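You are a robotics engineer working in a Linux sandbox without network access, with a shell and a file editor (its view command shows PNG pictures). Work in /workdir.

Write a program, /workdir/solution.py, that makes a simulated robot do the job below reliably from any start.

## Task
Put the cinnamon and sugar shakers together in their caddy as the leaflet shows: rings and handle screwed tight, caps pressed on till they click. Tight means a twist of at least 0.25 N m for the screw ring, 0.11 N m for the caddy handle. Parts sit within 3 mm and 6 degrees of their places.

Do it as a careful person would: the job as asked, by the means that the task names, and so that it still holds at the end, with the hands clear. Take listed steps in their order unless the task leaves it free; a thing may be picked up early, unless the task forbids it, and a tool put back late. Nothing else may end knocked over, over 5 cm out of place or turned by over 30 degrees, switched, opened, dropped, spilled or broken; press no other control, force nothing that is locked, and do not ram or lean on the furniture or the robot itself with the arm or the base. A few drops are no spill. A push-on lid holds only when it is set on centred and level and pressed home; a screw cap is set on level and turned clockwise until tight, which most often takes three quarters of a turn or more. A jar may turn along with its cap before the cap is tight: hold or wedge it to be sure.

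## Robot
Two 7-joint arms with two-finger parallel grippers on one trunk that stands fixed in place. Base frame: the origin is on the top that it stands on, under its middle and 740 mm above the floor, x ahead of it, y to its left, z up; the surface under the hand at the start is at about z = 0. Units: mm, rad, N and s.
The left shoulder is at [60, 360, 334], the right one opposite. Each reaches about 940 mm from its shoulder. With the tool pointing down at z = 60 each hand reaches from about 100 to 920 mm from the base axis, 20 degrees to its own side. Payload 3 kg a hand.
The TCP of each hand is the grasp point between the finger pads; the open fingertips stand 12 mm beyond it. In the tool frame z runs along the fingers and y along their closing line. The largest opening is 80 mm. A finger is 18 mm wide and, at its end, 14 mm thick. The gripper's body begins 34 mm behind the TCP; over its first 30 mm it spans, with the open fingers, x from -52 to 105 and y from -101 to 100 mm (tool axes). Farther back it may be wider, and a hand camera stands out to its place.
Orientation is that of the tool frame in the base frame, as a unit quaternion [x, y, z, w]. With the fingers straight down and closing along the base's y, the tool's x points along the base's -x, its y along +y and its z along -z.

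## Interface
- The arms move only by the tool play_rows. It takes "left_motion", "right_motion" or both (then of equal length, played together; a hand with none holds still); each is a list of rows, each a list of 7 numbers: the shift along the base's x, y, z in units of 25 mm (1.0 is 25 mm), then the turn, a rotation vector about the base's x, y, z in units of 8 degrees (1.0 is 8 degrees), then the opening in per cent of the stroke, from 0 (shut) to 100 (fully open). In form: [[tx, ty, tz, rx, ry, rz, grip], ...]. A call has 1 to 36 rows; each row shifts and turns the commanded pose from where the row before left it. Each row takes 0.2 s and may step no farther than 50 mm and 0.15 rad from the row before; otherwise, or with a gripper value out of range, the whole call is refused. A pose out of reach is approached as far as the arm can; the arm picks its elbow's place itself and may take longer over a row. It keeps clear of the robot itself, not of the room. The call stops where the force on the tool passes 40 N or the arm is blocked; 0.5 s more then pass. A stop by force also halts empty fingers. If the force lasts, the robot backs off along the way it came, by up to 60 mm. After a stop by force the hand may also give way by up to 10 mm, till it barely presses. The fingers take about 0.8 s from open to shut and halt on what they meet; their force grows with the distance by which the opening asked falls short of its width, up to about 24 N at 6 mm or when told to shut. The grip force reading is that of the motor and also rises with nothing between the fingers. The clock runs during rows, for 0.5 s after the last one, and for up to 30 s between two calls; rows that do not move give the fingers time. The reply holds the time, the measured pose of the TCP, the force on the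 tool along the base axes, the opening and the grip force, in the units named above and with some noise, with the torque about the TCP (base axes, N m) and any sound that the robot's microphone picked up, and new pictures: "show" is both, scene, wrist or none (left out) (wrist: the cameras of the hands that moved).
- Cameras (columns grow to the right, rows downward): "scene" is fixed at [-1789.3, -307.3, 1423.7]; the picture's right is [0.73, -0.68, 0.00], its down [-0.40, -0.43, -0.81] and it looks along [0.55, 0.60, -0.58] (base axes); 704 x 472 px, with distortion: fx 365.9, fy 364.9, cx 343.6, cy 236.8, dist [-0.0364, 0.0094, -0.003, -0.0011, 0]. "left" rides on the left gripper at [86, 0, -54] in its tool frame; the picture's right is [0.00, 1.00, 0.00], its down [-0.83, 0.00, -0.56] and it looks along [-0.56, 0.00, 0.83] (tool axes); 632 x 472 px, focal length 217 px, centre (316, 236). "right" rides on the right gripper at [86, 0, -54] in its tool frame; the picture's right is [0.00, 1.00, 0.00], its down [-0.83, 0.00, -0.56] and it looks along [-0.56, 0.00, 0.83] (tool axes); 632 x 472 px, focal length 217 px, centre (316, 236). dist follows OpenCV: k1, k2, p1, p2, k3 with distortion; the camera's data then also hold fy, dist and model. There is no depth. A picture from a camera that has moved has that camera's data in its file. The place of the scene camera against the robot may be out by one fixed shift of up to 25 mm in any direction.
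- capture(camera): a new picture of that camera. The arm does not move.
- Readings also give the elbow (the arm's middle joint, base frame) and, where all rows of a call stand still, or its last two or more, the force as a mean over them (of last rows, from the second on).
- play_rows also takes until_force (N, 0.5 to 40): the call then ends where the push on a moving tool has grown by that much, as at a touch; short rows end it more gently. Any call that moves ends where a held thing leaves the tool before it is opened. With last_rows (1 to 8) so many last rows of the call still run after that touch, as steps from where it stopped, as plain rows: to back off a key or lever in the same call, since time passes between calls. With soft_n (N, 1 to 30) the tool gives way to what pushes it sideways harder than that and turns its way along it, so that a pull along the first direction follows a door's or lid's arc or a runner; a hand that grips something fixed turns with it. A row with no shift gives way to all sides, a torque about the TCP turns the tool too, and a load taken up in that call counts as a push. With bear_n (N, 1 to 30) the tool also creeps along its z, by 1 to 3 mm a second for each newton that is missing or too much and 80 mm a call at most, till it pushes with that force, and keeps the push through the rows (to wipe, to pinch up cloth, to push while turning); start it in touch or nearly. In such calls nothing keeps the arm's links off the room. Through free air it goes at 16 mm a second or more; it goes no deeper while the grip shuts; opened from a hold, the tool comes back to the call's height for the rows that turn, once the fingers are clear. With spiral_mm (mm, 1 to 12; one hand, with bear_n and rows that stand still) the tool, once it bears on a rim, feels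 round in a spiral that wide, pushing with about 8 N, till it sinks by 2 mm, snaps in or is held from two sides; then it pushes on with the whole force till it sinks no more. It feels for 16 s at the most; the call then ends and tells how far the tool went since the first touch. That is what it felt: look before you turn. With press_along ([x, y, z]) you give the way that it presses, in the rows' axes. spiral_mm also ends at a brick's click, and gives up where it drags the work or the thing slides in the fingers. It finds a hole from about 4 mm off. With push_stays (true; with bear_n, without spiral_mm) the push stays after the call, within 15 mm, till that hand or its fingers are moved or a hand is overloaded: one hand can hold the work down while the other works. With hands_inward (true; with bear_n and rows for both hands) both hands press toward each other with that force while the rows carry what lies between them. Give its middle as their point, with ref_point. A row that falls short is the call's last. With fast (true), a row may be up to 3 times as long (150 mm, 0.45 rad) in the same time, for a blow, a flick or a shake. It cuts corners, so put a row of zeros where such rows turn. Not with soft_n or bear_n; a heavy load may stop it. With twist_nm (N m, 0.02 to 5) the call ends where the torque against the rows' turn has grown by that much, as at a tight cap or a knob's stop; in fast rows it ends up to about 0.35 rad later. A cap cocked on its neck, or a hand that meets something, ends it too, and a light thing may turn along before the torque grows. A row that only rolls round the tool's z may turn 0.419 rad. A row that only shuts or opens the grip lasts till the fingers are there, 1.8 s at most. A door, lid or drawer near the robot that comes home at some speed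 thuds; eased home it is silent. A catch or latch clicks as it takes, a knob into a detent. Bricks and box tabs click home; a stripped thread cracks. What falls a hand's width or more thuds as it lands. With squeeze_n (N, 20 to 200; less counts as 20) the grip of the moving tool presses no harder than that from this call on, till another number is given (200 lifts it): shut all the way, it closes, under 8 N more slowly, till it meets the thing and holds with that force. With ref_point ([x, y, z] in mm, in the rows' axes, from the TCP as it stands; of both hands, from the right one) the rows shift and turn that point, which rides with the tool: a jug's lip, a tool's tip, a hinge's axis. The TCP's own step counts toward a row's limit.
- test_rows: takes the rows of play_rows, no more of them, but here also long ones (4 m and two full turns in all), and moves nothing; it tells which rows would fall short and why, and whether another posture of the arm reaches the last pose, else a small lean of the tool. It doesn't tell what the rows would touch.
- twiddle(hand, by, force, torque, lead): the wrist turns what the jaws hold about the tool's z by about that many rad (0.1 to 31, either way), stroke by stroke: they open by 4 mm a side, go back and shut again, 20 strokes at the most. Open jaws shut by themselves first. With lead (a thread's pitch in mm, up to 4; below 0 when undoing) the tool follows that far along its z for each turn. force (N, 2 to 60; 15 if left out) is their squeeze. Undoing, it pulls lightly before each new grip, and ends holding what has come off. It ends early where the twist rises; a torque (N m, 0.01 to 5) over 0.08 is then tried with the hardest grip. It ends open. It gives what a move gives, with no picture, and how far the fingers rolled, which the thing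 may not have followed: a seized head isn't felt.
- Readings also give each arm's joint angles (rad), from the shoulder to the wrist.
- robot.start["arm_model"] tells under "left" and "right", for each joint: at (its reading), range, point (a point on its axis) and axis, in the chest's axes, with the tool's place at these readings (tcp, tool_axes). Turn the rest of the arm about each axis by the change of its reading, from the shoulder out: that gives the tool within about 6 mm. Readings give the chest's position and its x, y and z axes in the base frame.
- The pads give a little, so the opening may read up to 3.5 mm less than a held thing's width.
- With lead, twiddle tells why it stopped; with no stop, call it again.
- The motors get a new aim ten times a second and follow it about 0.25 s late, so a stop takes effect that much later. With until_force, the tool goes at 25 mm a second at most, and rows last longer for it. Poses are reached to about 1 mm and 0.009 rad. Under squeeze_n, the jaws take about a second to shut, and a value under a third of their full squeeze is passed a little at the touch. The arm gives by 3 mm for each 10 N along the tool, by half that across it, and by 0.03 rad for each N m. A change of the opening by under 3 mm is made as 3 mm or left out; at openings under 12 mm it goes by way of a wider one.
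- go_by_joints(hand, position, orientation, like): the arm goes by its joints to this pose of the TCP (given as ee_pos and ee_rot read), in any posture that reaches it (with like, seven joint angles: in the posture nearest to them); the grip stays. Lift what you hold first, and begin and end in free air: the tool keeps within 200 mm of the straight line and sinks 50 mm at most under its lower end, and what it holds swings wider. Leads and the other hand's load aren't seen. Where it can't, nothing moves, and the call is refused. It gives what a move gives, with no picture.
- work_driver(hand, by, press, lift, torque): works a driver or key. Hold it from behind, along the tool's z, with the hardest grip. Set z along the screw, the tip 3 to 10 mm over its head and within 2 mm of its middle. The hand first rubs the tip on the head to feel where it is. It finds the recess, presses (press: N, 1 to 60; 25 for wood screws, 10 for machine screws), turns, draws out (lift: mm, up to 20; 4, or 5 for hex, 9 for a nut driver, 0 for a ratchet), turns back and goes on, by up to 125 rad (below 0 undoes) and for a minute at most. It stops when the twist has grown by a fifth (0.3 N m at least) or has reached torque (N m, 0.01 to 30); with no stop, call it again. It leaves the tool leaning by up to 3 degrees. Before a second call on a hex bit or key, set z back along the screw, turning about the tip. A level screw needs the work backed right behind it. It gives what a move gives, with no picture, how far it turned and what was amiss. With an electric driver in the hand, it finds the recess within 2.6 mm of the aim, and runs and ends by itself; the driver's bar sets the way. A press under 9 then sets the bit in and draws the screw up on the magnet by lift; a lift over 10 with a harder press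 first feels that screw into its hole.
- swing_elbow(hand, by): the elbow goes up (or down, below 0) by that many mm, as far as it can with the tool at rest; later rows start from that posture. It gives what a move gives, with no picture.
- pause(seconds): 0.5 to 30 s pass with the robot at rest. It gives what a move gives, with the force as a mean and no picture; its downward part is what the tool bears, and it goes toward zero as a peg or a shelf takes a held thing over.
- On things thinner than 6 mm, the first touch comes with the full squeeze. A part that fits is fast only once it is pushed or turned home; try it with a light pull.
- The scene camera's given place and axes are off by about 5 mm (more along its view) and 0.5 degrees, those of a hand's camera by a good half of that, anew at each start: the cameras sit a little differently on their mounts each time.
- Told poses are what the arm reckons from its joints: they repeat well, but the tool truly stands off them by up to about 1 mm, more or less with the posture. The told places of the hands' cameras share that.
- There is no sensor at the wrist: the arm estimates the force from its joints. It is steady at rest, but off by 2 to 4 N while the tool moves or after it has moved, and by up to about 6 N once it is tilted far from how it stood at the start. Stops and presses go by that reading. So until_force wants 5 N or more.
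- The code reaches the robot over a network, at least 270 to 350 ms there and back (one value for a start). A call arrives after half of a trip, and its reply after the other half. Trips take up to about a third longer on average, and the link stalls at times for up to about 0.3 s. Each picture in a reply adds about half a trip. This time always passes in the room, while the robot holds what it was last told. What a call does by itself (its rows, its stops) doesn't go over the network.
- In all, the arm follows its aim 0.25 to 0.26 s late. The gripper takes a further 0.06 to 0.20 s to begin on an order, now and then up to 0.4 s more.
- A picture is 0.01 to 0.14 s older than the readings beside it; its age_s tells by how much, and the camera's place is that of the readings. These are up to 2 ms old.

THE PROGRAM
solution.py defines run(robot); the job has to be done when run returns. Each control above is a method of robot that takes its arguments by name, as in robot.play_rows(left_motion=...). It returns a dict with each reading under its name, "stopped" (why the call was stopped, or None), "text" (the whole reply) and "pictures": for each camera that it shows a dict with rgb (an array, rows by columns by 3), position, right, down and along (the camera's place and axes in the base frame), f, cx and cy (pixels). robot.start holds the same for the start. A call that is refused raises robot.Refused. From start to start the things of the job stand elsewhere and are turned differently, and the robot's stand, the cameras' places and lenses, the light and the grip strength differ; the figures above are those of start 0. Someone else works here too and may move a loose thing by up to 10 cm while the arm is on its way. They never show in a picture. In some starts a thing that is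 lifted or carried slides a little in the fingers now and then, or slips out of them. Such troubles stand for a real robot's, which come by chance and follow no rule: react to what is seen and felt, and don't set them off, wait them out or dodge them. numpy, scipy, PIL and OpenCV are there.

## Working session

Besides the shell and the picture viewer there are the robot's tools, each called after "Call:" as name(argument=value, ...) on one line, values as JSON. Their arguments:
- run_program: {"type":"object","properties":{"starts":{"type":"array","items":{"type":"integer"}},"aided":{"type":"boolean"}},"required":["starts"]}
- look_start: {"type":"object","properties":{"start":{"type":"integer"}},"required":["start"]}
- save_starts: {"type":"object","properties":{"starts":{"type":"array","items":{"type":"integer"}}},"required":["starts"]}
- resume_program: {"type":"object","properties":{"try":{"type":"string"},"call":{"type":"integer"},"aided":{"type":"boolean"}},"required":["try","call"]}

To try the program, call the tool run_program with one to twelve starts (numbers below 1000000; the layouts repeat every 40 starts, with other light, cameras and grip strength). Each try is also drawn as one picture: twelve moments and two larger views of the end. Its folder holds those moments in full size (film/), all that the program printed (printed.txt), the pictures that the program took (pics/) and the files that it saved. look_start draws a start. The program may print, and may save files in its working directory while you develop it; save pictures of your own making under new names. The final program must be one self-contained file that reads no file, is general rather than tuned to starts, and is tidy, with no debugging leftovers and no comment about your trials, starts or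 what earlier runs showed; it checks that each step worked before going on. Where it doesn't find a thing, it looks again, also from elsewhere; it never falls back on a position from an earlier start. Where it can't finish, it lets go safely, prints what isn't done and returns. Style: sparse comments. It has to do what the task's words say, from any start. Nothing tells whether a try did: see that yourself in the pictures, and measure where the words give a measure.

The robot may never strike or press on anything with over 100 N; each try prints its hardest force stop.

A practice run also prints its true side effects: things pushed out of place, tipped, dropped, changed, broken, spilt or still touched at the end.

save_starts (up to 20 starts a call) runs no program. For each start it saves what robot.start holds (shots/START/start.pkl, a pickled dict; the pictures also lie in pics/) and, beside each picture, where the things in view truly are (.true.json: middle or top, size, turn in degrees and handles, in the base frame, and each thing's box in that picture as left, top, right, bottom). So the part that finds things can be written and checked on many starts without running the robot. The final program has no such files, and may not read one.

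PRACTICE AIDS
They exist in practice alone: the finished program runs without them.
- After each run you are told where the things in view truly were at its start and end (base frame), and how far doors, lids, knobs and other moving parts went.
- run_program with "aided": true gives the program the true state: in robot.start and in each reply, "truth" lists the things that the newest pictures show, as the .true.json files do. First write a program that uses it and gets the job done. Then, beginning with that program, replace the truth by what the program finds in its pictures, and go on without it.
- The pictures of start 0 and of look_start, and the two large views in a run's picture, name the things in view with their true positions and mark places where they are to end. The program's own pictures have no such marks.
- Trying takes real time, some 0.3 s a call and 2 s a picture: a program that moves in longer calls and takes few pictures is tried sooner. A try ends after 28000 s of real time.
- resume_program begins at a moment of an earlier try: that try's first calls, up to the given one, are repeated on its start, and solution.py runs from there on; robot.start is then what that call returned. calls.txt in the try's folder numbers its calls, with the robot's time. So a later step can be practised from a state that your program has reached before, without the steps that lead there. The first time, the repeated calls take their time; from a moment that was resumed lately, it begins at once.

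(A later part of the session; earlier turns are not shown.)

Call:
run_program(starts=[309,349,271,272,273,275])

```text
start 309: the program ran to its end; ended at 1230 s after 512 calls; force stops 0; side effects: none; picture: runs/065_start309/film.png
truly, at the start (base frame, mm): shaker caddy middle [336.0, -14.0, 19.0], turned 3.0 degrees; cinnamon shaker middle [382.0, -394.0, 41.0], turned -94.0 degrees; gold sieve middle [295.0, -231.0, 12.0], turned -179.0 degrees; sugar shaker middle [292.0, 101.0, 41.0], turned 26.0 degrees; silver sieve middle [314.0, -313.0, 12.0], turned 144.0 degrees; screw ring middle [275.0, -110.0, 7.0], turned 90.0 degrees; brown cap middle [263.0, -464.0, 8.0], turned 61.0 degrees; caddy handle middle [421.0, 147.0, 77.0], turned 98.0 degrees; leaflet middle [618.0, -93.0, 133.0], turned -91.0 degrees; candied cherry middle [373.0, -595.0, 14.0], turned 20.0 degrees; candied cherry middle [317.0, -598.0, 14.0], turned -1.0 degrees; candied orange middle [374.0, -663.0, 12.0], turned -15.0 degrees; fruit dish middle [317.0, -630.0, 6.0], turned -90.0 degrees; candied orange middle [261.0, -597.0, 12.0], turned 18.0 degrees; handle holder middle [421.0, 147.0, 15.0], turned -82.0 degrees; candied pumpkin strip middle [319.0, -662.0, 11.0], turned 9.0 degrees
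truly, at the end (base frame, mm): shaker caddy middle [378.0, -122.0, 19.0], turned -109.0 degrees; cinnamon shaker middle [393.0, -80.0, 49.0], turned 131.0 degrees; sugar shaker middle [364.0, -165.0, 49.0], turned 169.0 degrees; screw ring middle [364.0, -165.0, 86.0], turned 70.0 degrees; brown cap middle [393.0, -80.0, 103.0], turned 121.0 degrees; screw ring middle [393.0, -80.0, 86.0], turned 106.0 degrees; white cap middle [363.0, -164.0, 103.0], turned 90.0 degrees; caddy handle middle [378.0, -122.0, 98.0], turned 65.0 degrees; leaflet middle [623.0, -880.0, 133.0], turned -90.0 degrees; candied orange middle [374.0, -663.0, 12.0], turned -15.0 degrees; candied pumpkin strip middle [319.0, -662.0, 11.0], turned 9.0 degrees; candied cherry middle [373.0, -595.0, 14.0], turned 20.0 degrees
Trying again with the white cap: the jaws missed the white cap and stand 0 mm apart
The shakers stand assembled in their caddy.

start 349: the program ran to its end; ended at 1115 s after 484 calls; force stops 1, the hardest at 40 N; side effects: none; picture: runs/065_start349/film.png
truly, at the start (base frame, mm): shaker caddy middle [336.0, -14.0, 19.0], turned 3.0 degrees; cinnamon shaker middle [382.0, -394.0, 41.0], turned -94.0 degrees; gold sieve middle [295.0, -231.0, 12.0], turned -179.0 degrees; sugar shaker middle [292.0, 101.0, 41.0], turned 26.0 degrees; silver sieve middle [314.0, -313.0, 12.0], turned 144.0 degrees; brown cap middle [263.0, -464.0, 8.0], turned 61.0 degrees; screw ring middle [107.0, -9.0, 7.0], turned 77.0 degrees; white cap middle [194.0, 247.0, 8.0], turned 127.0 degrees; caddy handle middle [421.0, 147.0, 77.0], turned 98.0 degrees; leaflet middle [618.0, -93.0, 133.0], turned -91.0 degrees; handle holder middle [421.0, 147.0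, 15.0], turned -82.0 degrees; candied cherry middle [373.0, -595.0, 14.0], turned 20.0 degrees; candied cherry middle [317.0, -598.0, 14.0], turned -1.0 degrees; candied orange middle [374.0, -663.0, 12.0], turned -15.0 degrees; fruit dish middle [317.0, -630.0, 6.0], turned -90.0 degrees; candied pumpkin strip middle [319.0, -662.0, 11.0], turned 9.0 degrees
truly, at the end (base frame, mm): shaker caddy middle [379.0, -119.0, 19.0], turned -112.0 degrees; cinnamon shaker middle [396.0, -78.0, 49.0], turned 122.0 degrees; sugar shaker middle [362.0, -161.0, 49.0], turned -178.0 degrees; screw ring middle [362.0, -161.0, 86.0], turned 63.0 degrees; brown cap middle [396.0, -79.0, 103.0], turned 118.0 degrees; screw ring middle [396.0, -78.0, 86.0], turned 100.0 degrees; white cap middle [363.0, -161.0, 103.0], turned -140.0 degrees; caddy handle middle [379.0, -119.0, 98.0], turned 64.0 degrees; leaflet middle [623.0, -880.0, 133.0], turned -90.0 degrees; candied orange middle [374.0, -663.0, 12.0], turned -15.0 degrees; candied pumpkin strip middle [319.0, -662.0, 11.0], turned 9.0 degrees; candied cherry middle [373.0, -595.0, 14.0], turned 20.0 degrees
Trying again with the silver sieve: the jaws missed the silver sieve and stand 0 mm apart
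The shakers stand assembled in their caddy.

start 271: the program ran to its end; ended at 1071 s after 481 calls; force stops 0; side effects: none; picture: runs/065_start271/film.png
truly, at the start (base frame, mm): shaker caddy middle [367.0, 363.0, 19.0], turned -143.0 degrees; cinnamon shaker middle [262.0, 612.0, 41.0], turned -152.0 degrees; gold sieve middle [164.0, 720.0, 12.0], turned -119.0 degrees; sugar shaker middle [382.0, 617.0, 41.0], turned -71.0 degrees; silver sieve middle [314.0, 512.0, 12.0], turned 82.0 degrees; screw ring middle [395.0, 157.0, 7.0], turned 21.0 degrees; brown cap middle [181.0, 162.0, 8.0], turned 6.0 degrees; screw ring middle [129.0, 501.0, 7.0], turned -179.0 degrees; white cap middle [272.0, 695.0, 8.0], turned 142.0 degrees; caddy handle middle [377.0, 743.0, 77.0], turned 66.0 degrees; candied cherry middle [373.0, 5.0, 14.0], turned 20.0 degrees; candied orange middle [374.0, -63.0, 12.0], turned -15.0 degrees; leaflet middle [623.0, -280.0, 133.0], turned -90.0 degrees; fruit dish middle [317.0, -30.0, 6.0], turned -90.0 degrees
truly, at the end (base frame, mm): shaker caddy middle [376.0, 179.0, 19.0], turned -82.0 degrees; cinnamon shaker middle [371.0, 223.0, 49.0], turned -85.0 degrees; sugar shaker middle [383.0, 135.0, 49.0], turned 33.0 degrees; screw ring middle [383.0, 135.0, 86.0], turned 7.0 degrees; brown cap middle [371.0, 223.0, 103.0], turned -9.0 degrees; screw ring middle [371.0, 223.0, 86.0], turned 112.0 degrees; white cap middle [382.0, 135.0, 103.0], turned 49.0 degrees; caddy handle middle [376.0, 179.0, 98.0], turned -13.0 degrees; handle holder middle [377.0, 743.0, 15.0], turned -114.0 degrees; paper crown middle [302.0, -675.0, 20.0], turned -90.0 degrees
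Trying again with the second ring: the fingers met something on their way
The shakers stand assembled in their caddy.

start 272: the program ran to its end; ended at 1188 s after 527 calls; force stops 0; side effects: none; picture: runs/065_start272/film.png
truly, at the start (base frame, mm): shaker caddy middle [231.0, -17.0, 19.0], turned -154.0 degrees; cinnamon shaker middle [253.0, -132.0, 41.0], turned -83.0 degrees; gold sieve middle [188.0, 138.0, 12.0], turned 91.0 degrees; sugar shaker middle [419.0, 270.0, 41.0], turned 140.0 degrees; screw ring middle [386.0, -206.0, 7.0], turned -45.0 degrees; brown cap middle [213.0, -257.0, 8.0], turned 137.0 degrees; screw ring middle [172.0, 252.0, 7.0], turned -175.0 degrees; white cap middle [450.0, 55.0, 8.0], turned -41.0 degrees; caddy handle middle [328.0, 272.0, 77.0], turned 95.0 degrees; leaflet middle [608.0, 44.0, 133.0], turned -88.0 degrees; handle holder middle [328.0, 272.0, 15.0], turned -85.0 degrees; candied cherry middle [373.0, -496.0, 14.0], turned 20.0 degrees; candied cherry middle [317.0, -499.0, 14.0], turned -1.0 degrees; candied orange middle [374.0, -563.0, 12.0], turned -15.0 degrees; fruit dish middle [317.0, -530.0, 6.0], turned -90.0 degrees; candied orange middle [261.0, -497.0, 12.0], turned 18.0 degrees
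truly, at the end (base frame, mm): shaker caddy middle [379.0, -59.0, 19.0], turned -100.0 degrees; cinnamon shaker middle [387.0, -16.0, 49.0], turned 118.0 degrees; sugar shaker middle [373.0, -102.0, 49.0], turned -44.0 degrees; screw ring middle [373.0, -102.0, 86.0], turned -48.0 degrees; brown cap middle [387.0, -16.0, 103.0], turned -151.0 degrees; screw ring middle [387.0, -16.0, 86.0], turned -16.0 degrees; white cap middle [373.0, -101.0, 103.0], turned -59.0 degrees; caddy handle middle [379.0, -59.0, 98.0], turned 10.0 degrees; leaflet middle [623.0, -780.0, 133.0], turned -90.0 degrees
The shakers stand assembled in their caddy.

start 273: the program ran to its end; ended at 1173 s after 560 calls; force stops 0; side effects: none; picture: runs/065_start273/film.png
truly, at the start (base frame, mm): shaker caddy middle [256.0, 10.0, 19.0], turned -79.0 degrees; cinnamon shaker middle [280.0, -164.0, 41.0], turned 155.0 degrees; gold sieve middle [91.0, 46.0, 12.0], turned -63.0 degrees; sugar shaker middle [321.0, 189.0, 41.0], turned -174.0 degrees; silver sieve middle [378.0, -152.0, 12.0], turned 8.0 degrees; screw ring middle [210.0, -261.0, 7.0], turned 98.0 degrees; brown cap middle [352.0, -268.0, 8.0], turned 69.0 degrees; screw ring middle [129.0, -63.0, 7.0], turned 12.0 degrees; white cap middle [54.0, 187.0, 8.0], turned 161.0 degrees; caddy handle middle [286.0, 292.0, 77.0], turned 76.0 degrees; leaflet middle [558.0, -73.0, 133.0], turned -87.0 degrees; candied cherry middle [323.0, -496.0, 14.0], turned 20.0 degrees; candied cherry middle [267.0, -499.0, 14.0], turned -1.0 degrees; candied orange middle [324.0, -563.0, 12.0], turned -15.0 degrees; fruit dish middle [267.0, -530.0, 6.0], turned -90.0 degrees; candied pumpkin strip middle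 [269.0, -562.0, 11.0], turned 9.0 degrees
truly, at the end (base frame, mm): shaker caddy middle [341.0, -20.0, 19.0], turned -42.0 degrees; cinnamon shaker middle [309.0, 9.0, 49.0], turned -12.0 degrees; sugar shaker middle [374.0, -50.0, 49.0], turned -12.0 degrees; silver sieve middle [374.0, -50.0, 95.0], turned -165.0 degrees; screw ring middle [309.0, 9.0, 86.0], turned -86.0 degrees; brown cap middle [310.0, 10.0, 103.0], turned 107.0 degrees; screw ring middle [374.0, -50.0, 86.0], turned 22.0 degrees; white cap middle [374.0, -50.0, 103.0], turned -127.0 degrees; caddy handle middle [341.0, -20.0, 98.0], turned 45.0 degrees; leaflet middle [573.0, -780.0, 133.0], turned -90.0 degrees
Trying again with the gold sieve: it slipped out of the fingers
The shakers stand assembled in their caddy.

start 275: the program ran to its end; ended at 1319 s after 560 calls; force stops 0; side effects: none; picture: runs/065_start275/film.png
truly, at the start (base frame, mm): shaker caddy middle [361.0, -157.0, 19.0], turned 155.0 degrees; cinnamon shaker middle [309.0, -277.0, 41.0], turned -130.0 degrees; gold sieve middle [184.0, 114.0, 12.0], turned 71.0 degrees; sugar shaker middle [351.0, 56.0, 41.0], turned 106.0 degrees; silver sieve middle [437.0, 16.0, 12.0], turned -66.0 degrees; screw ring middle [211.0, -100.0, 7.0], turned -144.0 degrees; brown cap middle [174.0, -255.0, 8.0], turned -32.0 degrees; screw ring middle [258.0, 3.0, 7.0], turned -95.0 degrees; white cap middle [337.0, 375.0, 8.0], turned -153.0 degrees; caddy handle middle [340.0, 250.0, 77.0], turned 91.0 degrees; leaflet middle [590.0, -30.0, 133.0], turned -92.0 degrees; handle holder middle [340.0, 250.0, 15.0], turned -89.0 degrees; candied cherry middle [373.0, -496.0, 14.0], turned 20.0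 degrees
truly, at the end (base frame, mm): shaker caddy middle [341.0, -103.0, 19.0], turned -139.0 degrees; cinnamon shaker middle [375.0, -74.0, 49.0], turned 100.0 degrees; sugar shaker middle [307.0, -133.0, 49.0], turned -89.0 degrees; screw ring middle [375.0, -74.0, 86.0], turned -129.0 degrees; brown cap middle [375.0, -74.0, 103.0], turned -80.0 degrees; screw ring middle [307.0, -133.0, 86.0], turned -101.0 degrees; white cap middle [308.0, -133.0, 103.0], turned -48.0 degrees; caddy handle middle [341.0, -103.0, 98.0], turned 87.0 degrees; leaflet middle [623.0, -780.0, 133.0], turned -90.0 degrees
Trying again with the gold sieve: it slipped out of the fingers
Trying again with the white cap: it slipped out of the fingers
Trying again with the white cap: it slipped out of the fingers
Trying again with the white cap: it slipped out of the fingers
The shakers stand assembled in their caddy.
```

```bash
cd /workdir && cat dev/lg.sh; grep -n -B4 -A6 "40 N\|passes\|force on" runs/065_start349/log.txt | cut -c1-220 | head -60; echo ------; grep -n -B5 -A8 "PRINT Trying" runs/065_start349/log.txt | cut -c1-200; echo -----;  grep -n -B5 -A8 "PRINT Trying" runs/065_start309/log.txt | cut -c1-200; echo ----; grep -n -B5 -A10 "PRINT Trying" runs/065_start271/log.txt | cut -c1-200
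```

```text
#!/bin/bash
# lg.sh RUN from to : compact log
awk -v a=${2:-0} -v b=${3:-9999} '{n=substr($1,2)+0} n>=a && n<=b' /workdir/runs/$1/log.txt | sed -e 's/stopped in row \([0-9]*\) ([a-z]* hand): the /r\1 /' -e 's/; the commanded.*\[/ [/' -e 's/force on the tool changed by as much as was asked/touch/' -e 's/  */ /g' | cut -c1-${4:-170}
35-[63] GRASP caddy right:[336. -14.  24.] y93 t0
36-[64] pinpoint? caddy [336.24 -13.76   0.  ]
37-[64] pinpoint caddy 0.72 [335.66 -13.55   0.  ]
38-[67] DELIVER caddy right:[ 380. -120.   24.] y-10 t0 caddy 
39:[72]    play_rows right [380.0, -119.6, 24.3] [0.3, 1.3, -3.0] stopped in row 10 (right hand): the force on the tool changed by as much as was asked; the commanded pose now  []
40-[72] touch [0.33 0.34 5.9 ]
41-[75] pinpoint? caddy [ 380.33 -119.68   -0.  ]
42-[75] pinpoint caddy 0.7 [ 379.73 -119.47    0.  ]
43-[75] BRING cinnamon shaker cinnamon shaker
44-[75] TAKE_STANCE right:[ 383. -395.   60.] y84 t0  
45-[80] GRASP cinnamon shaker right:[ 383. -395.   60.] y84 t0
--
48-[84] DELIVER cinnamon shaker right:[387. -75.  68.] y131 t0 cinnamon shaker 
49-[87] load cinnamon shaker 0.71 [0.05 0.12]
50-[87] pinpoint? caddy [ 379.73 -119.47    0.  ]
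51-[87] pinpoint caddy 0.69 [ 380.13 -120.42   -0.  ]
52:[90]    play_rows right [386.8, -75.3, 67.6] [-0.1, 1.0, -1.7] stopped in row 17 (right hand): the force on the tool passed its limit at 40 N (the readings are from after th []
53-[90] touch [-0.76  0.64  6.02]
54-[93] pinpoint? cinnamon shaker [387.66 -76.06   8.  ]
55-[93] pinpoint cinnamon shaker 0.69 [387.24 -75.89   8.  ]
56-[93] BRING sugar shaker sugar shaker
57-[93] TAKE_STANCE left:[292. 102.  60.] y-48 t0  
58-[101] GRASP sugar shaker left:[292. 102.  60.] y-48 t0
--
61-[105] DELIVER sugar shaker left:[ 373. -165.   68.] y-59 t0 sugar shaker 
62-[108] load sugar shaker 0.52 [0.48 0.02]
63-[108] pinpoint? caddy [ 380.13 -120.42   -0.  ]
64-[108] pinpoint caddy 0.59 [ 380.38 -120.4    -0.  ]
65:[111]    play_rows left [372.7, -165.0, 67.9] [-0.1, 0.5, 0.9] stopped in row 18 (left hand): the force on the tool changed by as much as was asked; the commanded pose now l []
66-[111] touch [ 0.03 -0.22  5.92]
67-[114] pinpoint? sugar shaker [ 372.64 -164.73    8.  ]
68-[114] pinpoint sugar shaker 0.73 [ 372.15 -163.86    8.  ]
69-[114] BRING gold sieve gold sieve
70-[114] TAKE_STANCE left:[ 295. -231.   22.] y-278 t0  
71-[114] TAKE_STANCE left:[ 295. -231.   23.] y7 t15  
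--
75-[123] DELIVER gold sieve left:[388. -76. 107.] y7 t15 gold sieve 
76-[126] load gold sieve 0.78 [ 0.03 -0.52]
77-[126] pinpoint? cinnamon shaker [388.11 -76.07   8.  ]
78-[126] pinpoint cinnamon shaker 0.86 [388.35 -75.95   8.  ]
79:[129]    play_rows left [388.7, -76.6, 107.0] [-1.0, 0.5, 0.5] stopped in row 11 (left hand): the force on the tool changed by as much as was asked; the commanded pose now l []
80-[129] touch [ 0.21 -0.67  6.  ]
81-[132] pinpoint? gold sieve [388.35 -75.95  84.  ]
82-[132] pinpoint gold sieve 0.72 [387.47 -75.81  84.  ]
83-[132] BRING silver sieve silver sieve
84-[132] TAKE_STANCE left:[ 314. -313.   23.] y-249 t15  
85-[137] GRASP silver sieve left:[ 314. -313.   23.] y-249 t15
--
135-[168] DELIVER silver sieve left:[ 372. -164.  106.] y-59 t0 silver sieve 
136-[171] load silver sieve 0.57 [0.04 0.42]
137-[171] pinpoint? sugar shaker [ 372.15 -163.86    8.  ]
138-[171] pinpoint sugar shaker 0.73 [ 372.18 -163.84    8.  ]
139:[174]    play_rows left [372.8, -163.8, 106.1] [0.1, 0.7, 0.8] stopped in row 10 (left hand): the force on the tool changed by as much as was asked; the commanded pose now l []
140-[174] touch [0.56 0.14 6.22]
141-[177] pinpoint? silver sieve [ 372.18 -163.84   84.  ]
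142-[177] pinpoint silver sieve 0.71 [ 372.61 -163.56   84.  ]
143-[177] BRING first ring first ring
144-[177] TAKE_STANCE right:[112.  -9.  17.] y2 t45  
145-[185] GRASP first ring right:[112.  -9.  17.] y2 t45
--
------
83-[132] BRING silver sieve silver sieve
84-[132] TAKE_STANCE left:[ 314. -313.   23.] y-249 t15  
85-[137] GRASP silver sieve left:[ 314. -313.   23.] y-249 t15
86-[138] pinpoint? silver sieve [ 314.45 -313.27    0.  ]
87-[138] pinpoint silver sieve 0.7 [ 314.69 -312.95    0.  ]
88:[141] PRINT Trying again with the silver sieve: the jaws missed the silver sieve and stand 0 mm apart
89-[141] RECOVER
90-[143] TAKE_STANCE left:[ 315. -313.   23.] y-249 t15  
91-[148] GRASP silver sieve left:[ 315. -313.   23.] y-249 t15
92-[149] pinpoint? silver sieve [ 314.69 -312.95    0.  ]
93-[149] pinpoint silver sieve 0.03 [ 310.25 -312.95    0.  ]
94-[149] FOLLOW  silver sieve 
95-[149] seek [ 345.35 -248.27   20.75] [103. 113.] 0.63 64
96-[149] seek [ 348.51 -247.18   20.75] [279. 113.] 0.26 119
-----
193-[346] TAKE_STANCE right:[194. 247.  16.] y273 t15  
194-[346] TAKE_STANCE right:[194. 247.  17.] y288 t30  
195-[352] GRASP white cap right:[194. 247.  17.] y288 t30
196-[353] pinpoint? white cap [193.68 246.7    0.  ]
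197-[353] pinpoint white cap 0.85 [192.27 246.62   0.  ]
198:[356] PRINT Trying again with the white cap: the jaws missed the white cap and stand 0 mm apart
199-[356] RECOVER
200-[358] TAKE_STANCE right:[192. 247.  16.] y273 t15  
201-[358] TAKE_STANCE right:[192. 247.  17.] y288 t30  
202-[363] GRASP white cap right:[192. 247.  17.] y288 t30
203-[364] pinpoint? white cap [192.27 246.62   0.  ]
204-[364] pinpoint white cap 0.02 [199.74 249.61   0.  ]
205-[364] FOLLOW  white cap 
206-[364] seek [253.35 164.77  22.  ] [30. 90.] 0.37 113
----
33-[57] pinpoint second ring 0.78 [395.07 157.82   0.  ]
34-[57] doubt caddy 0.2 156
35-[57] FOLLOW  caddy
36-[59]    play_rows right [395.5, 157.6, 27.3] [3.4, 0.8, 1.8] stopped in row 9 (right hand): the force on the tool changed by as much as was asked; the commanded pose now l []
37-[60]    play_rows right [395.5, 157.7, 27.3] [0.2, 0.1, 1.3] stopped in row 4 (right hand): the force on the tool changed by as much as was asked; the commanded pose now l []
38:[60] PRINT Trying again with the second ring: the fingers met something on their way
39-[60] RECOVER
40-[62] TAKE_STANCE right:[395. 158.  14.] y87 t0  
41-[67] GRASP second ring right:[395. 158.  14.] y87 t0
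42-[68] pinpoint? second ring [395.07 157.82   0.  ]
43-[68] pinpoint second ring 0.09 [393.85 156.15   0.  ]
44-[68] FOLLOW  second ring 
45-[68] found [340.81 141.72   0.  ] 0.73
46-[68] seek [340.81 141.72   7.5 ] [-0.  0.] 0.75 122
47-[68] seek [340.67 141.37   7.5 ] [ -0. 180.] 0.35 123
48-[68] seek [350.41  36.92  27.8 ] [71. 90.] 0.44 19
```

```bash
cd /workdir && dev/lg.sh 065_start349 132 168 200; echo; dev/lg.sh 065_start309 346 400 200; ls runs/065_start349 runs/065_start349/pics | head -40; sed -n 136,143p runs/065_start349/calls.txt | cut -c1-400; cat dev/t52.py
```

```text
[132] pinpoint? gold sieve [388.35 -75.95 84. ]
[132] pinpoint gold sieve 0.72 [387.47 -75.81 84. ]
[132] BRING silver sieve silver sieve
[132] TAKE_STANCE left:[ 314. -313. 23.] y-249 t15 
[137] GRASP silver sieve left:[ 314. -313. 23.] y-249 t15
[138] pinpoint? silver sieve [ 314.45 -313.27 0. ]
[138] pinpoint silver sieve 0.7 [ 314.69 -312.95 0. ]
[141] PRINT Trying again with the silver sieve: the jaws missed the silver sieve and stand 0 mm apart
[141] RECOVER
[143] TAKE_STANCE left:[ 315. -313. 23.] y-249 t15 
[148] GRASP silver sieve left:[ 315. -313. 23.] y-249 t15
[149] pinpoint? silver sieve [ 314.69 -312.95 0. ]
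[149] pinpoint silver sieve 0.03 [ 310.25 -312.95 0. ]
[149] FOLLOW silver sieve 
[149] seek [ 345.35 -248.27 20.75] [103. 113.] 0.63 64
[149] seek [ 348.51 -247.18 20.75] [279. 113.] 0.26 119
[149] seek [ 345.5 -248.39 20.75] [102. 113.] 0.63 64
[149] seek [ 348.7 -247.59 20.75] [278. 113.] 0.26 121
[149] seek [ 346.83 -252.37 20.75] [ 59. 113.] 0.43 67
[149] seek [ 339.97 -259.3 20.75] [248. 113.] 0.22 165
[149] seek [ 346.04 -249.26 11.5 ] [ -0. 180.] 0.5 103
[149] seek [ 346.04 -249.26 11.5 ] [180. 180.] 0.5 103
[149] seek [ 346.22 -250.4 11.5 ] [ -0. 180.] 0.5 103
[149] seek [ 346.22 -250.4 11.5 ] [180. 180.] 0.5 103
[149] seek [ 269.55 -455.28 11.5 ] [ 0. 180.] 0.21 51
[149] seek [ 269.55 -455.28 11.5 ] [180. 180.] 0.21 51
[149] TAKE_STANCE right:[ 343. -237. 17.] y-78 t30 
[156] GRASP silver sieve right:[ 343. -237. 17.] y-78 t30
[157] pinpoint? silver sieve [ 347.66 -258.75 25.25]
[157] pinpoint silver sieve 0.28 [ 351.77 -250.4 25.25]
[157] FOLLOW silver sieve 
[157] found [ 344.16 -243.64 0. ] 0.67
[157] seek [ 344.16 -243.64 11.5 ] [-0. 0.] 0.68 180
[157] seek [ 344.34 -243.43 11.5 ] [ -0. 180.] 0.47 122
[157] seek [ 341.73 -242.79 20.75] [219. 113.] 0.4 146
[157] seek [ 344.65 -245.63 20.75] [410. 113.] 0.28 152
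[157] seek [ 345.7 -242.85 20.75] [319. 113.] 0.39 145
[157] seek [ 341.43 -239.94 20.75] [506. 113.] 0.23 152
[157] seek [ 346.29 -241.63 20.75] [-14. 113.] 0.37 146
[157] seek [ 344.62 -244.91 20.75] [162. 113.] 0.28 152
[157] seek [ 343.89 -243.51 11.5 ] [ 0. 180.] 0.46 121
[157] seek [ 343.89 -243.51 11.5 ] [180. 180.] 0.46 121
[157] seek [ 282.62 -126.41 11.5 ] [ 0. 180.] 0.35 39
[157] seek [ 282.62 -126.41 11.5 ] [180. 180.] 0.35 39
[157] seek [ 325.24 -149.4 11.5 ] [ -0. 180.] 0.06 58
[157] seek [ 325.24 -149.4 11.5 ] [180. 180.] 0.06 58
[157] doubt caddy 0.27 88
[157] FOLLOW caddy
[157] pinpoint? caddy [ 380.38 -120.4 -0. ]
[157] pinpoint caddy 0.39 [ 378.58 -123.13 -0. ]
[157] TAKE_STANCE left:[ 344. -244. 22.] y-65 t0 
[164] GRASP silver sieve left:[ 344. -244. 22.] y-65 t0
[165] pinpoint? silver sieve [ 344.16 -243.64 0. ]
[165] pinpoint silver sieve 0.72 [ 345.66 -243.47 0. ]
[168] DELIVER silver sieve left:[ 372. -164. 106.] y-59 t0 silver sieve 

[346] pinpoint? brown cap [387. -80.08 96. ]
[346] pinpoint brown cap 0.67 [386.06 -80.84 96. ]
[346] BRING white cap white cap
[346] TAKE_STANCE right:[194. 247. 16.] y273 t15 
[346] TAKE_STANCE right:[194. 247. 17.] y288 t30 
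[352] GRASP white cap right:[194. 247. 17.] y288 t30
[353] pinpoint? white cap [193.68 246.7 0. ]
[353] pinpoint white cap 0.85 [192.27 246.62 0. ]
[356] PRINT Trying again with the white cap: the jaws missed the white cap and stand 0 mm apart
[356] RECOVER
[358] TAKE_STANCE right:[192. 247. 16.] y273 t15 
[358] TAKE_STANCE right:[192. 247. 17.] y288 t30 
[363] GRASP white cap right:[192. 247. 17.] y288 t30
[364] pinpoint? white cap [192.27 246.62 0. ]
[364] pinpoint white cap 0.02 [199.74 249.61 0. ]
[364] FOLLOW white cap 
[364] seek [253.35 164.77 22. ] [30. 90.] 0.37 113
[364] seek [250.88 168. 22. ] [209. 90.] 0.24 82
[364] seek [252.91 187.86 22. ] [152. 90.] 0.33 56
[364] seek [254.84 186.55 22. ] [322. 90.] 0.31 83
[364] seek [257.73 185.15 22. ] [117. 90.] 0.45 54
[364] seek [259.12 181.54 22. ] [294. 90.] 0.36 81
[364] seek [262.14 177.24 8. ] [ 0. 180.] 0.56 70
[364] seek [262.14 177.24 8. ] [180. 180.] 0.56 70
[364] seek [222.93 158.08 8. ] [ 0. 180.] 0.13 125
[364] seek [222.93 158.08 8. ] [180. 180.] 0.13 125
[364] seek [153.06 325.57 8. ] [ -0. 180.] 0.08 124
[364] seek [153.06 325.57 8. ] [180. 180.] 0.08 124
[364] TAKE_STANCE left:[264. 173. 17.] y-62 t48 
[373] GRASP white cap left:[264. 173. 17.] y-62 t48
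[374] pinpoint? white cap [262.14 177.24 16. ]
[374] pinpoint white cap 0.51 [264.15 176.22 16. ]
[377] DELIVER white cap left:[270. 75. 29.] y-120 t-34 white cap 
[382] play_rows left [270.6, 76.1, 29.0] [0.8, -0.1, 3.1] r11 touch []
[382] touch [0.28 0.54 6.25]
[385] pinpoint? white cap [270.31 75.61 22. ]
[385] pinpoint white cap 0.07 [266.39 64.96 22. ]
[385] FOLLOW white cap 
[385] found [290.86 91.25 0. ] 0.59
[385] seek [290.86 91.25 8. ] [-0. 0.] 0.61 78
[385] seek [291.58 93.11 8. ] [ -0. 180.] 0.71 125
[385] seek [309.36 119.07 22. ] [80. 90.] 0.25 96
[385] seek [302.3 110.57 22. ] [250. 90.] 0.2 144
[385] seek [307.36 119.69 22. ] [76. 90.] 0.25 96
[385] seek [302.29 110.58 22. ] [250. 90.] 0.2 144
[385] seek [299.95 124.22 22. ] [40. 90.] 0.25 98
[385] seek [296.95 113.77 22. ] [228. 90.] 0.2 144
[385] seek [291.61 93.13 8. ] [ -0. 180.] 0.71 125
[385] seek [291.61 93.13 8. ] [180. 180.] 0.71 125
[385] seek [116.39 48.7 8. ] [ 0. 180.] 0.3 126
[385] seek [116.39 48.7 8. ] [180. 180.] 0.3 126
[385] seek [300.34 110.6 8. ] [ 0. 180.] 0.3 124
[385] seek [300.34 110.6 8. ] [180. 180.] 0.3 124
[385] TAKE_STANCE right:[287. 96. 17.] y148 t48 
[385] TAKE_STANCE right:[287. 95. 17.] y153 t48 
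[385] TAKE_STANCE left:[295. 90. 17.] y-39 t48 
[392] GRASP white cap left:[295. 90. 17.] y-39 t48
[393] pinpoint? white cap [291.61 93.13 16. ]
[393] pinpoint white cap 0.81 [291.3 92.27 16. ]
[396] DELIVER white cap left:[270. 75. 29.] y-120 t-34 white cap 
runs/065_start349:
calls.txt
film
film.png
log.pkl
log.txt
pics
printed.txt
room.pkl
solution.py

runs/065_start349/pics:
000_left.json
000_left.png
000_right.json
000_right.png
000_scene.json
000_scene.png
007_left.json
007_left.png
009_left.json
009_left.png
012_left.json
012_left.png
014_left.json
014_left.png
017_left.json
017_left.png
019_left.json
019_left.png
027_right.json
027_right.png
029_right.json
029_right.png
032_right.json
032_right.png
034_right.json
034_right.png
042_right.json
042_right.png
136 284.9 s play_rows
137 285.2 s test_rows
138 285.6 s capture
139 287.0 s play_rows
140 289.6 s play_rows
141 291.2 s play_rows
142 292.5 s play_rows
143 294.1 s play_rows
from vis import *
import sys
n=sys.argv[1]; R=Run(n); rm=pickle.load(open(f'/workdir/runs/{n}/room.pkl','rb'))
R.hands['left'].mount,R.hands['right'].mount=rm['mounts']
ims=[]
for c in map(int,sys.argv[2:]):
    i=next(i for i,p in enumerate(R.P) if p['call']==c); v=R.view(i)
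    ims.append(np.ascontiguousarray(v.rgb[:,:,::-1]))
show(ims,2)
```

```bash
cd /workdir/dev && python3 t52.py 065_start309 353 364 374 385 && cd .. && cat src/b_eye.py
```

```text
# ---------------------------------------------------------------- seeing

def lookup(field, pixels):
    """The field's values at the pixels, and zero outside it."""
    count = pixels.size // 2
    block = np.zeros((count // 512 + 1, 512, 2), np.float32)
    block.reshape(-1, 2)[:count] = pixels.reshape(-1, 2)
    values = cv2.remap(field, block, None, cv2.INTER_LINEAR, borderMode=cv2.BORDER_CONSTANT)
    return values.reshape(-1, *field.shape[2:])[:count].reshape(pixels.shape[:-1] + field.shape[2:])


def slopes(image):
    return [cv2.Scharr(image, cv2.CV_32F, *order, scale=1 / 32) for order in ((1, 0), (0, 1))]


def edge_field(gx, gy):
    """The cosine and sine of twice each edge's direction, fading where the edge is faint."""
    xx, xy, yy = (gx * gx).sum(2), (gx * gy).sum(2), (gy * gy).sum(2)
    return np.dstack([xx - yy, 2 * xy]) / (xx + yy + FAINT_EDGE ** 2)[..., None]


def doubled(normals):
    return np.stack([normals[..., 0] ** 2 - normals[..., 1] ** 2, 2 * normals[..., 0] * normals[..., 1]], -1)


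FAINT_EDGE = .06
SURE = .42


class View:
    """A picture of a hand's camera, with its mount's error taken out."""

    def __init__(self, picture, hand):
        self.hand = hand
        self.told = np.array(picture["position"], float)
        self.axes = np.array([picture[axis] for axis in ("right", "down", "along")], float)
        self.focus, self.centre = picture["f"], np.array([picture["cx"], picture["cy"]]) - .5
        self.rgb, self.blur = picture["rgb"], 0.
        self.clear = np.zeros(self.rgb.shape[:2], np.uint8)
        self.clear[3:-3, 3:-3] = 1
        palm = np.mgrid[-30:24:2j, -110:110:2j, -34:-33].reshape(3, -1).T
        self.clear[int(self.project(hand.tcp + palm @ hand.tool.T)[:, 1].min()) - 3:] = 0
        for finger in finger_points(hand.opening):
            self.blank(hand.tcp + finger @ hand.tool.T)

    def blank(self, points):
        hull = cv2.convexHull(np.int32(self.project(points).round()))
        cv2.fillConvexPoly(self.clear, hull, 0)
        cv2.polylines(self.clear, [hull], True, 0, 9)

    def without(self, bodies):
        """A copy that leaves out these sets of points and all between them."""
        view = copy(self)
        view.clear = self.clear.copy()
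        for points in bodies:
            view.blank(points)
        return view

    @property
    @lru_cache(5)
    def image(self):
        return cv2.GaussianBlur(np.log(np.float32(self.rgb) + 14), (0, 0), .6)

    @property
    @lru_cache(4)
    def slopes(self):
        return slopes(self.image)

    @property
    @lru_cache(4)
    def field(self):
        field = edge_field(*self.slopes) * self.clear[..., None]
        return cv2.GaussianBlur(field, (0, 0), self.blur) if self.blur else field

    @property
    def position(self):
        return self.told + self.hand.mount[:3] @ self.axes

    def project(self, points):
        local = (points - self.position) @ self.axes.T
        local = local + np.cross(local, self.hand.mount[3:])
        return self.centre + self.focus * local[..., :2] / np.maximum(local[..., 2:], 1.)

    def shows(self, points):
        return lookup(self.clear, self.project(points)) > 0

    def trace(self, thing, others):
        """The thing's edges that show here: points in its own frame, and their normals in the picture."""
        points, tangents = thing.edges(self.position)
        world = thing.pos + points @ thing.frame.T
        keep = self.shows(world)
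        for other in {thing, *others}:
            if keep.any():
                keep[keep] = ~other.hides(world[keep], self.position)
        along = self.project(world + tangents @ thing.frame.T)[keep] - self.project(world)[keep]
        return points[keep], along[:, ::-1] * [1, -1] / np.maximum(norm(along, axis=1, keepdims=True), 1e-6)

    def agreement(self, points, normals):
        """How well the picture's edges run through each of the points, from -1 to 1."""
        return (lookup(self.field, self.project(points)) * doubled(normals)).sum(-1)

    def match(self, points, normals, reach):
        """Where along each normal the nearest good edge lies, and how good it is."""
        offsets = np.arange(-reach - .5, reach + .6, .5)
        pixels = self.project(points)[:, None] + offsets[:, None] * normals[:, None]
        gx, gy = (lookup(slope, pixels) for slope in self.slopes)
        nx, ny = normals.T[..., None, None]
        across, along = norm(gx * nx + gy * ny, axis=-1), norm(gy * nx - gx * ny, axis=-1)
        before, middle, after = across[:, :-2], across[:, 1:-1], across[:, 2:]
        worth = ((across ** 2 - along ** 2) / (across ** 2 + along ** 2 + FAINT_EDGE ** 2))[:, 1:-1]
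        worth = np.maximum(worth, 0) * (middle >= before) * (middle > after)
        best = np.arange(len(points)), (worth * np.exp(-(offsets[1:-1] / reach) ** 2)).argmax(1)
        fine = (after - before)[best] / np.maximum((2 * middle - before - after)[best], 1e-6) / 4
        return (pixels[:, 1:-1][best] * normals).sum(1) + np.clip(fine, -.25, .25), worth[best]


def adjust(views, things, others, place, start, spread, reaches=(2.5, 1.5, 1.5)):
    """Fit the things' edges to the views by the numbers that place() applies; returns them."""
    values = start = np.array(start, float)
    for reach in reaches:
        place(values)
        pairs = []
        for view in views:
            for thing in things:
                points, normals = view.trace(thing, others)
                if len(points) > 5:
                    target, worth = view.match(thing.pos + points @ thing.frame.T, normals, reach)
                    pairs.append((view, thing, points, normals, target, worth))
        if not pairs:
            break

        def misses(trial):
            place(trial)
            return np.concatenate([(view.project(thing.pos + points @ thing.frame.T) * normals).sum(1) - target
                                   for view, thing, points, normals, target, _ in pairs])

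        miss, worth = misses(values), np.concatenate([pair[-1] for pair in pairs])
        jacobian = np.stack([(misses(values + step) - miss) / .01 for step in .01 * np.diag(spread)], 1)
        change = np.zeros(len(values))
        for _ in range(6):
            weight = worth / (1 + ((miss + jacobian @ change) / (.3 * reach)) ** 2) / 3
            change = -np.linalg.solve(jacobian.T * weight @ jacobian + np.eye(len(values)),
                                      jacobian.T * weight @ miss + (values - start) / spread)
        values = values + change * spread
    place(values)
    return values


def likeness(view, thing, others):
    """How well the view bears the thing out, and on how many points."""
    points, normals = view.trace(thing, others)
    if len(points) < 8:
        return 0., 0
    world = thing.pos + points @ thing.frame.T
    target, worth = view.match(world, normals, 1.5)
    return np.mean(worth * np.exp(-((view.project(world) * normals).sum(1) - target) ** 2 / 2)), len(points)


def appraise(views, things, others):
    """The mean likeness in the views that show them, with a doubt against things seen only a little."""
    total, weight = 0., 10.
    for view in views:
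        for thing in things:
            score, count = likeness(view, thing, others)
            share = count / (norm(view.position - thing.pos) / 300) ** 2
            total, weight = total + score * share, weight + share
    return total / weight


def nearest(views, point, count):
    """The closest views that show the point."""
    return sorted((view for view in views if view.shows(point)), key=lambda view: norm(view.position - point))[:count]


def mover(things):
    """A function that shifts things that stand together, and turns them about the first, from where they are now."""
    pivot, origins = things[0].middle, [(thing.pos, thing.yaw) for thing in things]

    def place(values):
        turn = spin(UP, values[2])
        for thing, (pos, yaw) in zip(things, origins):
            thing.pos, thing.yaw = pivot + turn @ (pos - pivot) + [*values[:2], 0], yaw + values[2]

    return place


def locate(views, things, others, radius, turns=(0.,), room=None, step=1.5):
    """Shift things that stand together to where the views show them best, up to the radius away."""
    place = mover(things)
    ticks = np.linspace(-radius, radius, 2 * min(45, round(radius / step)) + 1).round(3)
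    shifts = np.stack(np.meshgrid(ticks, ticks, 0), -1).reshape(-1, 3)
    if room:
        shifts = shifts[(room.gap(things[0].middle + shifts, room.things.values()) > 5) | ~shifts.any(1)]
    scores = np.zeros((len(turns), len(shifts)))
    for score, turn in zip(scores, turns):
        place([0, 0, turn])
        count = 30
        for view, thing in product(views, things):
            points, normals = view.trace(thing, others)
            score += np.concatenate([view.agreement(thing.pos + points @ thing.frame.T + some[:, None], normals).sum(1)
                                     for some in np.array_split(shifts, len(shifts) // 1300 + 1)])
            count += len(points)
        score /= count ** .7
    turn, shift = np.unravel_index(scores.argmax(), scores.shape)
    adjust(views, things, others, place, [*shifts[shift, :2], turns[turn]], np.array([2, 2, .04]))


def pinpoint(view, things, others, radius=9.):
    """Put things that stand together where the view shows them; False if it does not show them near there."""
    place = mover(things)
    log("pinpoint?", things[0].name, things[0].pos)
    turns = rad(np.arange(-24, 25, 3)) if things[0].kind.block or things[0].lying else (0.,)
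    locate([view], things, others, radius, turns)
    score = appraise([view], things, others)
    log("pinpoint", things[0].name, round(score, 2), things[0].pos)
    if score < SURE:
        place([0, 0, 0])
    return score >= SURE


def measure_load(view, hand):
    """Correct by the view how far the part has slid in the jaws."""
    load, part = hand.load, hand.load.part
    foot = load.foot

    def place(values):
        load.foot = foot + values[0] * np.cross((0, 1, 0), load.axis) + values[1] * load.axis
        part.pos = hand.tcp + hand.tool @ load.foot

    def score(values):
        place(values)
        return likeness(view, part, [])[0] - .08 * abs(values[0]) - min(.1, .02 * abs(values[1]))

    trials = np.mgrid[-1:1.1:.5, -part.kind.sag - 9:1.1:.5].reshape(2, -1).T
    values = adjust([view], [part], [], place, max(trials, key=score), np.array([.3, .5]))
    log("load", part.name, round(likeness(view, part, [])[0], 2), values)
    if likeness(view, part, [])[0] < SURE:
        place(np.zeros(2))


def hoop(radius):
    """What the edge field of a circle looks like on the chart."""
    x, y = np.mgrid[-16:17, -16:17] * Room.CELL
    band = np.maximum(0, 1 - np.abs(np.hypot(x, y) - radius) / Room.CELL)
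    return np.float32(doubled(heading(np.arctan2(x, y))) * band[..., None] / band.sum())


def votes(views, circles, window=np.s_[:, :]):
    """For each place on the table, how well the views show these circles (radius, z) over it."""
    total, weight = 0., 1e-3
    for view in views:
        for radius, z in circles:
            points = Room.CHART[window] + z * UP
            pixels = view.project(points)
            clear = np.float32(lookup(view.clear, pixels))
            field = edge_field(*slopes(lookup(view.image, pixels))) * clear[..., None]
            score = sum(cv2.filter2D(field[..., i], -1, hoop(radius)[..., i]) for i in (0, 1))
            steep = np.clip(1.4 - norm((points - view.position)[..., :2], axis=-1) / (view.position[2] - z + 100), 0, 1)
            total = total + cv2.dilate(score, np.ones((3, 3))) * steep
            weight = weight + cv2.blur(clear, (17, 17)) * steep
    return total / (weight + .15 * len(circles))


def best_of(angles, chart_at):
    """For each cell, the highest value that the chart takes at any of the angles, and that angle."""
    best, which = -np.inf, 0.
    for angle in angles:
        chart = chart_at(angle)
        best, which = np.maximum(best, chart), np.where(chart > best, angle, which)
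    return best, which


def peaks(chart, count, apart=16):
    """The cells of the chart's highest peaks."""
    chart, cells = chart.copy(), []
    for _ in range(count):
        row, column = np.unravel_index(chart.argmax(), chart.shape)
        cells.append((row, column))
        cv2.circle(chart, (int(column), int(row)), int(apart / Room.CELL), -1., -1)
    return cells


CIRCLES = {JAR: ((22.6, 82),), SIEVE: ((24, 8), (17.6, 22)), RING: ((27.8, 15), (19.4, 15)), CAP: ((22, 16),),
           HOLDER: ((10, 30), (14, 143)), CADDY: ((WELL_RADIUS, 26),)}


def candidates(views, kind, count, around=None):
    """Things of the kind at the likeliest places on the table, or within a hand's reach of a point."""
    window = np.s_[:, :] if around is None else Room.window(around, 260)
    singles, places = np.float32(votes(views, CIRCLES[kind], window)), Room.CHART[window]
    cells = np.dstack(np.indices(singles.shape)[::-1])

    def pairs(yaw):
        apart = heading(yaw)[1::-1] * WELL_OFFSET / Room.CELL
        return np.minimum(lookup(singles, cells + apart), lookup(singles, cells - apart))

    chart, yaws = best_of(rad(np.arange(0, 180, 3)), pairs) if kind is CADDY else (singles, np.zeros(singles.shape))
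    return [Thing("", kind, places[cell].copy(), yaws[cell]) for cell in peaks(chart, count)]


def with_handle(things):
    """The things, and the handle that stands in the holder among them."""
    return [*things] + [Thing("handle", HANDLE, thing.pos + HANDLE_STOWED * UP, on=thing)
                        for thing in things if thing.kind is HOLDER]


def identify(views, kinds, known=(), around=None):
    """The best matches on the table for a list of kinds, clear of each other and of the known things."""
    options = []
    for kind in dict.fromkeys(kinds):
        for thing in candidates(views, kind, 3 if kind.block else 7, around):
            group, close = with_handle([thing]), nearest(views, thing.pos + 20 * UP, 4)
            turns = {CADDY: rad([0, -3, 3]), HOLDER: rad(np.arange(0, 90, 5))}.get(kind, (0.,))
            locate(close, group, [*known, *group], 4.5, turns)
            options.append((appraise(close, group, [*known, *group]), thing))
    found, wanted = [], list(kinds)
    for score, thing in sorted(options, key=first_item, reverse=True):
        taken = [row for other in (*known, *found) for row in other.prisms()]
        if score > SURE and thing.kind in wanted and prism_gap(thing.pos + thing.outline() * [1, 1, 0], taken).min() > -3:
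            log("found", thing.pos, round(score, 2))
            found.append(thing)
            wanted.remove(thing.kind)
    return found


def seek(view, thing, room, around, rests):
    """The best-supported way in which the thing may stand or lie near a point, or None."""
    known = [other for other in room.things.values() if other.base is not thing]
    view = view.without(room.sheets + [other.pos + other.outline() for other in known])
    options = [] if thing.kind is HANDLE else identify([view], [thing.kind], known, around)
    trials = [match.laid(match.pos, np.pi) for match in options if 180 in thing.kind.rests]
    rough = copy(view)
    rough.blur = 1.2
    for pitch in rests:
        tiles = []
        for x, y, yaw in product((-100, 0, 100), (-100, 0, 100), range(0, 360, 30) if pitch < 180 else [0]):
            tiles.append(Thing(thing.name, thing.kind, around, rad(yaw)).laid(around + [x, y, 0], rad(pitch)))
            turns = rad(np.arange(-12, 13, 4 if thing.kind is HANDLE else 12))
            locate([rough], tiles[-1:], [], 51., turns if pitch < 180 else (0.,), room, step=3.)
        for trial in sorted(tiles, key=lambda trial: -appraise([view], [trial], []))[:3]:
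            trials += [trial, copy(trial)]
            mover(trials[-1:])([0, 0, np.pi])
    for trial in trials:
        locate([view], [trial], [], 9., rad(np.arange(-8, 9, 2)) if trial.lying else (0.,))
    options += trials
    ranked = []
    for option in options:
        score, count = likeness(view, option, [])
        log("seek", option.middle, np.degrees([option.yaw, option.pitch]).round(), round(score, 2), count)
        if score > SURE + .05 and count > 30 and room.gap(option.middle, room.things.values()) > 5:
            ranked.append(((score - SURE) * count, option))
    return max(ranked, key=first_item, default=(0, None))[1]


def colours(views, points, things):
    """The colour, as logarithms, at each of the points in each view that shows nearly all of them."""
    for view in views:
        shown = view.shows(points)
        for thing in things:
            shown &= ~thing.hides(points, view.position)
        if shown.mean() > .8:
            yield view, lookup(view.image, view.project(points))


def warmth(views, thing, things):
    """How much redder than blue its top is; a view in which it glares counts for little."""
    top = thing.pos + circle(9, thing.kind.height)
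    total, weight = .005, .01
    for _, colour in colours(nearest(views, thing.pos, 10), top, set(things) - {thing}):
        red, _, blue = np.median(colour, axis=0)
        share = np.clip((np.log(265) - red) / .3, .02, 1)
        total, weight = total + share * (red - blue), weight + share
    return total / weight


def bare_table(views, things):
    """For each place on the chart, the share of the views that show bare wood there."""
    samples = []
    for view in views:
        view = view.without(thing.pos + thing.outline() for thing in things)
        pixels = view.project(Room.CHART)
        red, green, blue = np.moveaxis(lookup(view.image, pixels), -1, 0)
        weight = lookup(view.clear, pixels) * (300 / norm(Room.CHART - view.position, axis=-1)) ** 3
        samples.append((view.hand, np.float16(np.dstack([red - green, green - blue])), np.float16(weight)))
    near = prism_gap(Room.CHART, [row for thing in things for row in thing.prisms()]) < 50
    total, weights = np.full(Room.SHAPE, .01), np.full(Room.SHAPE, .02)
    for hand, tint, weight in samples:
        wood = np.median(np.vstack([t[near & (w > .2)] for h, t, w in samples if h is hand]).astype(float), axis=0)
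        total += weight * (norm(tint - wood, axis=-1) < .45 * norm(wood))
        weights += weight
    return total / weights


def find_wall(views):
    """The x at which the table ends in the dark wall."""
    points, falls = np.mgrid[560:900:2., -700:620:12., 0:1].T[0], 0
    for view in views:
        light = np.where(view.shows(points), lookup(view.image, view.project(points)).mean(2), np.nan)
        falls = falls + np.nansum(np.clip(light[:, :-4] - light[:, 4:], -1, 1), axis=0)
    return points[0, 2 + falls.argmax(), 0]


def find_leaflets(bare):
    """Foot and yaw of each leaflet: a long straight border at the back with wood before it and paper behind."""
    border = np.minimum(np.roll(2 * bare - 1, 2, axis=0), np.roll(1 - 2 * bare, -2, axis=0))
    border = np.pad(np.float32(border), ((0, 0), (100, 0)))
    x, y = np.mgrid[-45:46, -110:111] * Room.CELL

    def lines(yaw):
        line = (np.abs(x * np.cos(yaw) + y * np.sin(yaw)) < 4) & (np.abs(y * np.cos(yaw) - x * np.sin(yaw)) < 210)
        return cv2.filter2D(border, -1, np.float32(line / line.sum()), borderType=cv2.BORDER_CONSTANT)

    best, yaws = best_of(rad(np.arange(-20, 21)), lines)
    best = best * (np.abs(Room.CHART[:, :1, 0] - 470) < 140)
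    log("leaflets", [best[cell] for cell in peaks(best, 2, 400)])
    return [(Room.CORNER + Room.CELL * np.array([row, column - 100, 0]), yaws[row, column])
            for row, column in peaks(best, 2, 400) if best[row, column] > .08]


def label_side(views, caddy, things):
    """Positive if the pale sugar label lies toward the caddy's +x, negative if not, small if it is not seen."""
    evidence = 0.
    for side in (1, -1):
        strip = np.mgrid[-8:70:4, -38.5:-38, 10:18:3].reshape(3, -1).T
        points = caddy.pos + strip * [side, side, 1] @ caddy.frame.T
        for view, colour in colours(views, points, things):
            way = view.position - points.mean(0)
            facing = -side * caddy.frame[:, 1] @ way * 300 / norm(way) ** 2
            paler = np.median(colour[strip[:, 0] > 22, 2]) - np.median(colour[strip[:, 0] < 10, 2])
            if facing > .2:
                log("label", side, round(facing, 2), round(paler, 2))
                evidence += side * facing * np.clip(4 * paler - 1, -1, 1)
    return evidence


def calibrate(views, hands, things):
    """Find how the cameras sit on their mounts, together with the places of the things."""
    def place(values):
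        for hand, mount in zip(hands, values[:12].reshape(2, 6)):
            hand.mount = mount
        for thing, (x, y, yaw) in zip(things, values[12:].reshape(-1, 3)):
            thing.pos, thing.yaw = np.array([x, y, thing.pos[2]]), yaw

    start = np.r_[np.zeros(12), np.ravel([[*thing.pos[:2], thing.yaw] for thing in things])]
    spread = np.r_[np.tile([3, 3, 4, .006, .006, .006], 2), np.tile([6, 6, .06], len(things))]
    adjust(views, things, things, place, start, spread, (6, 4, 3, 2, 1.5, 1.5))
```

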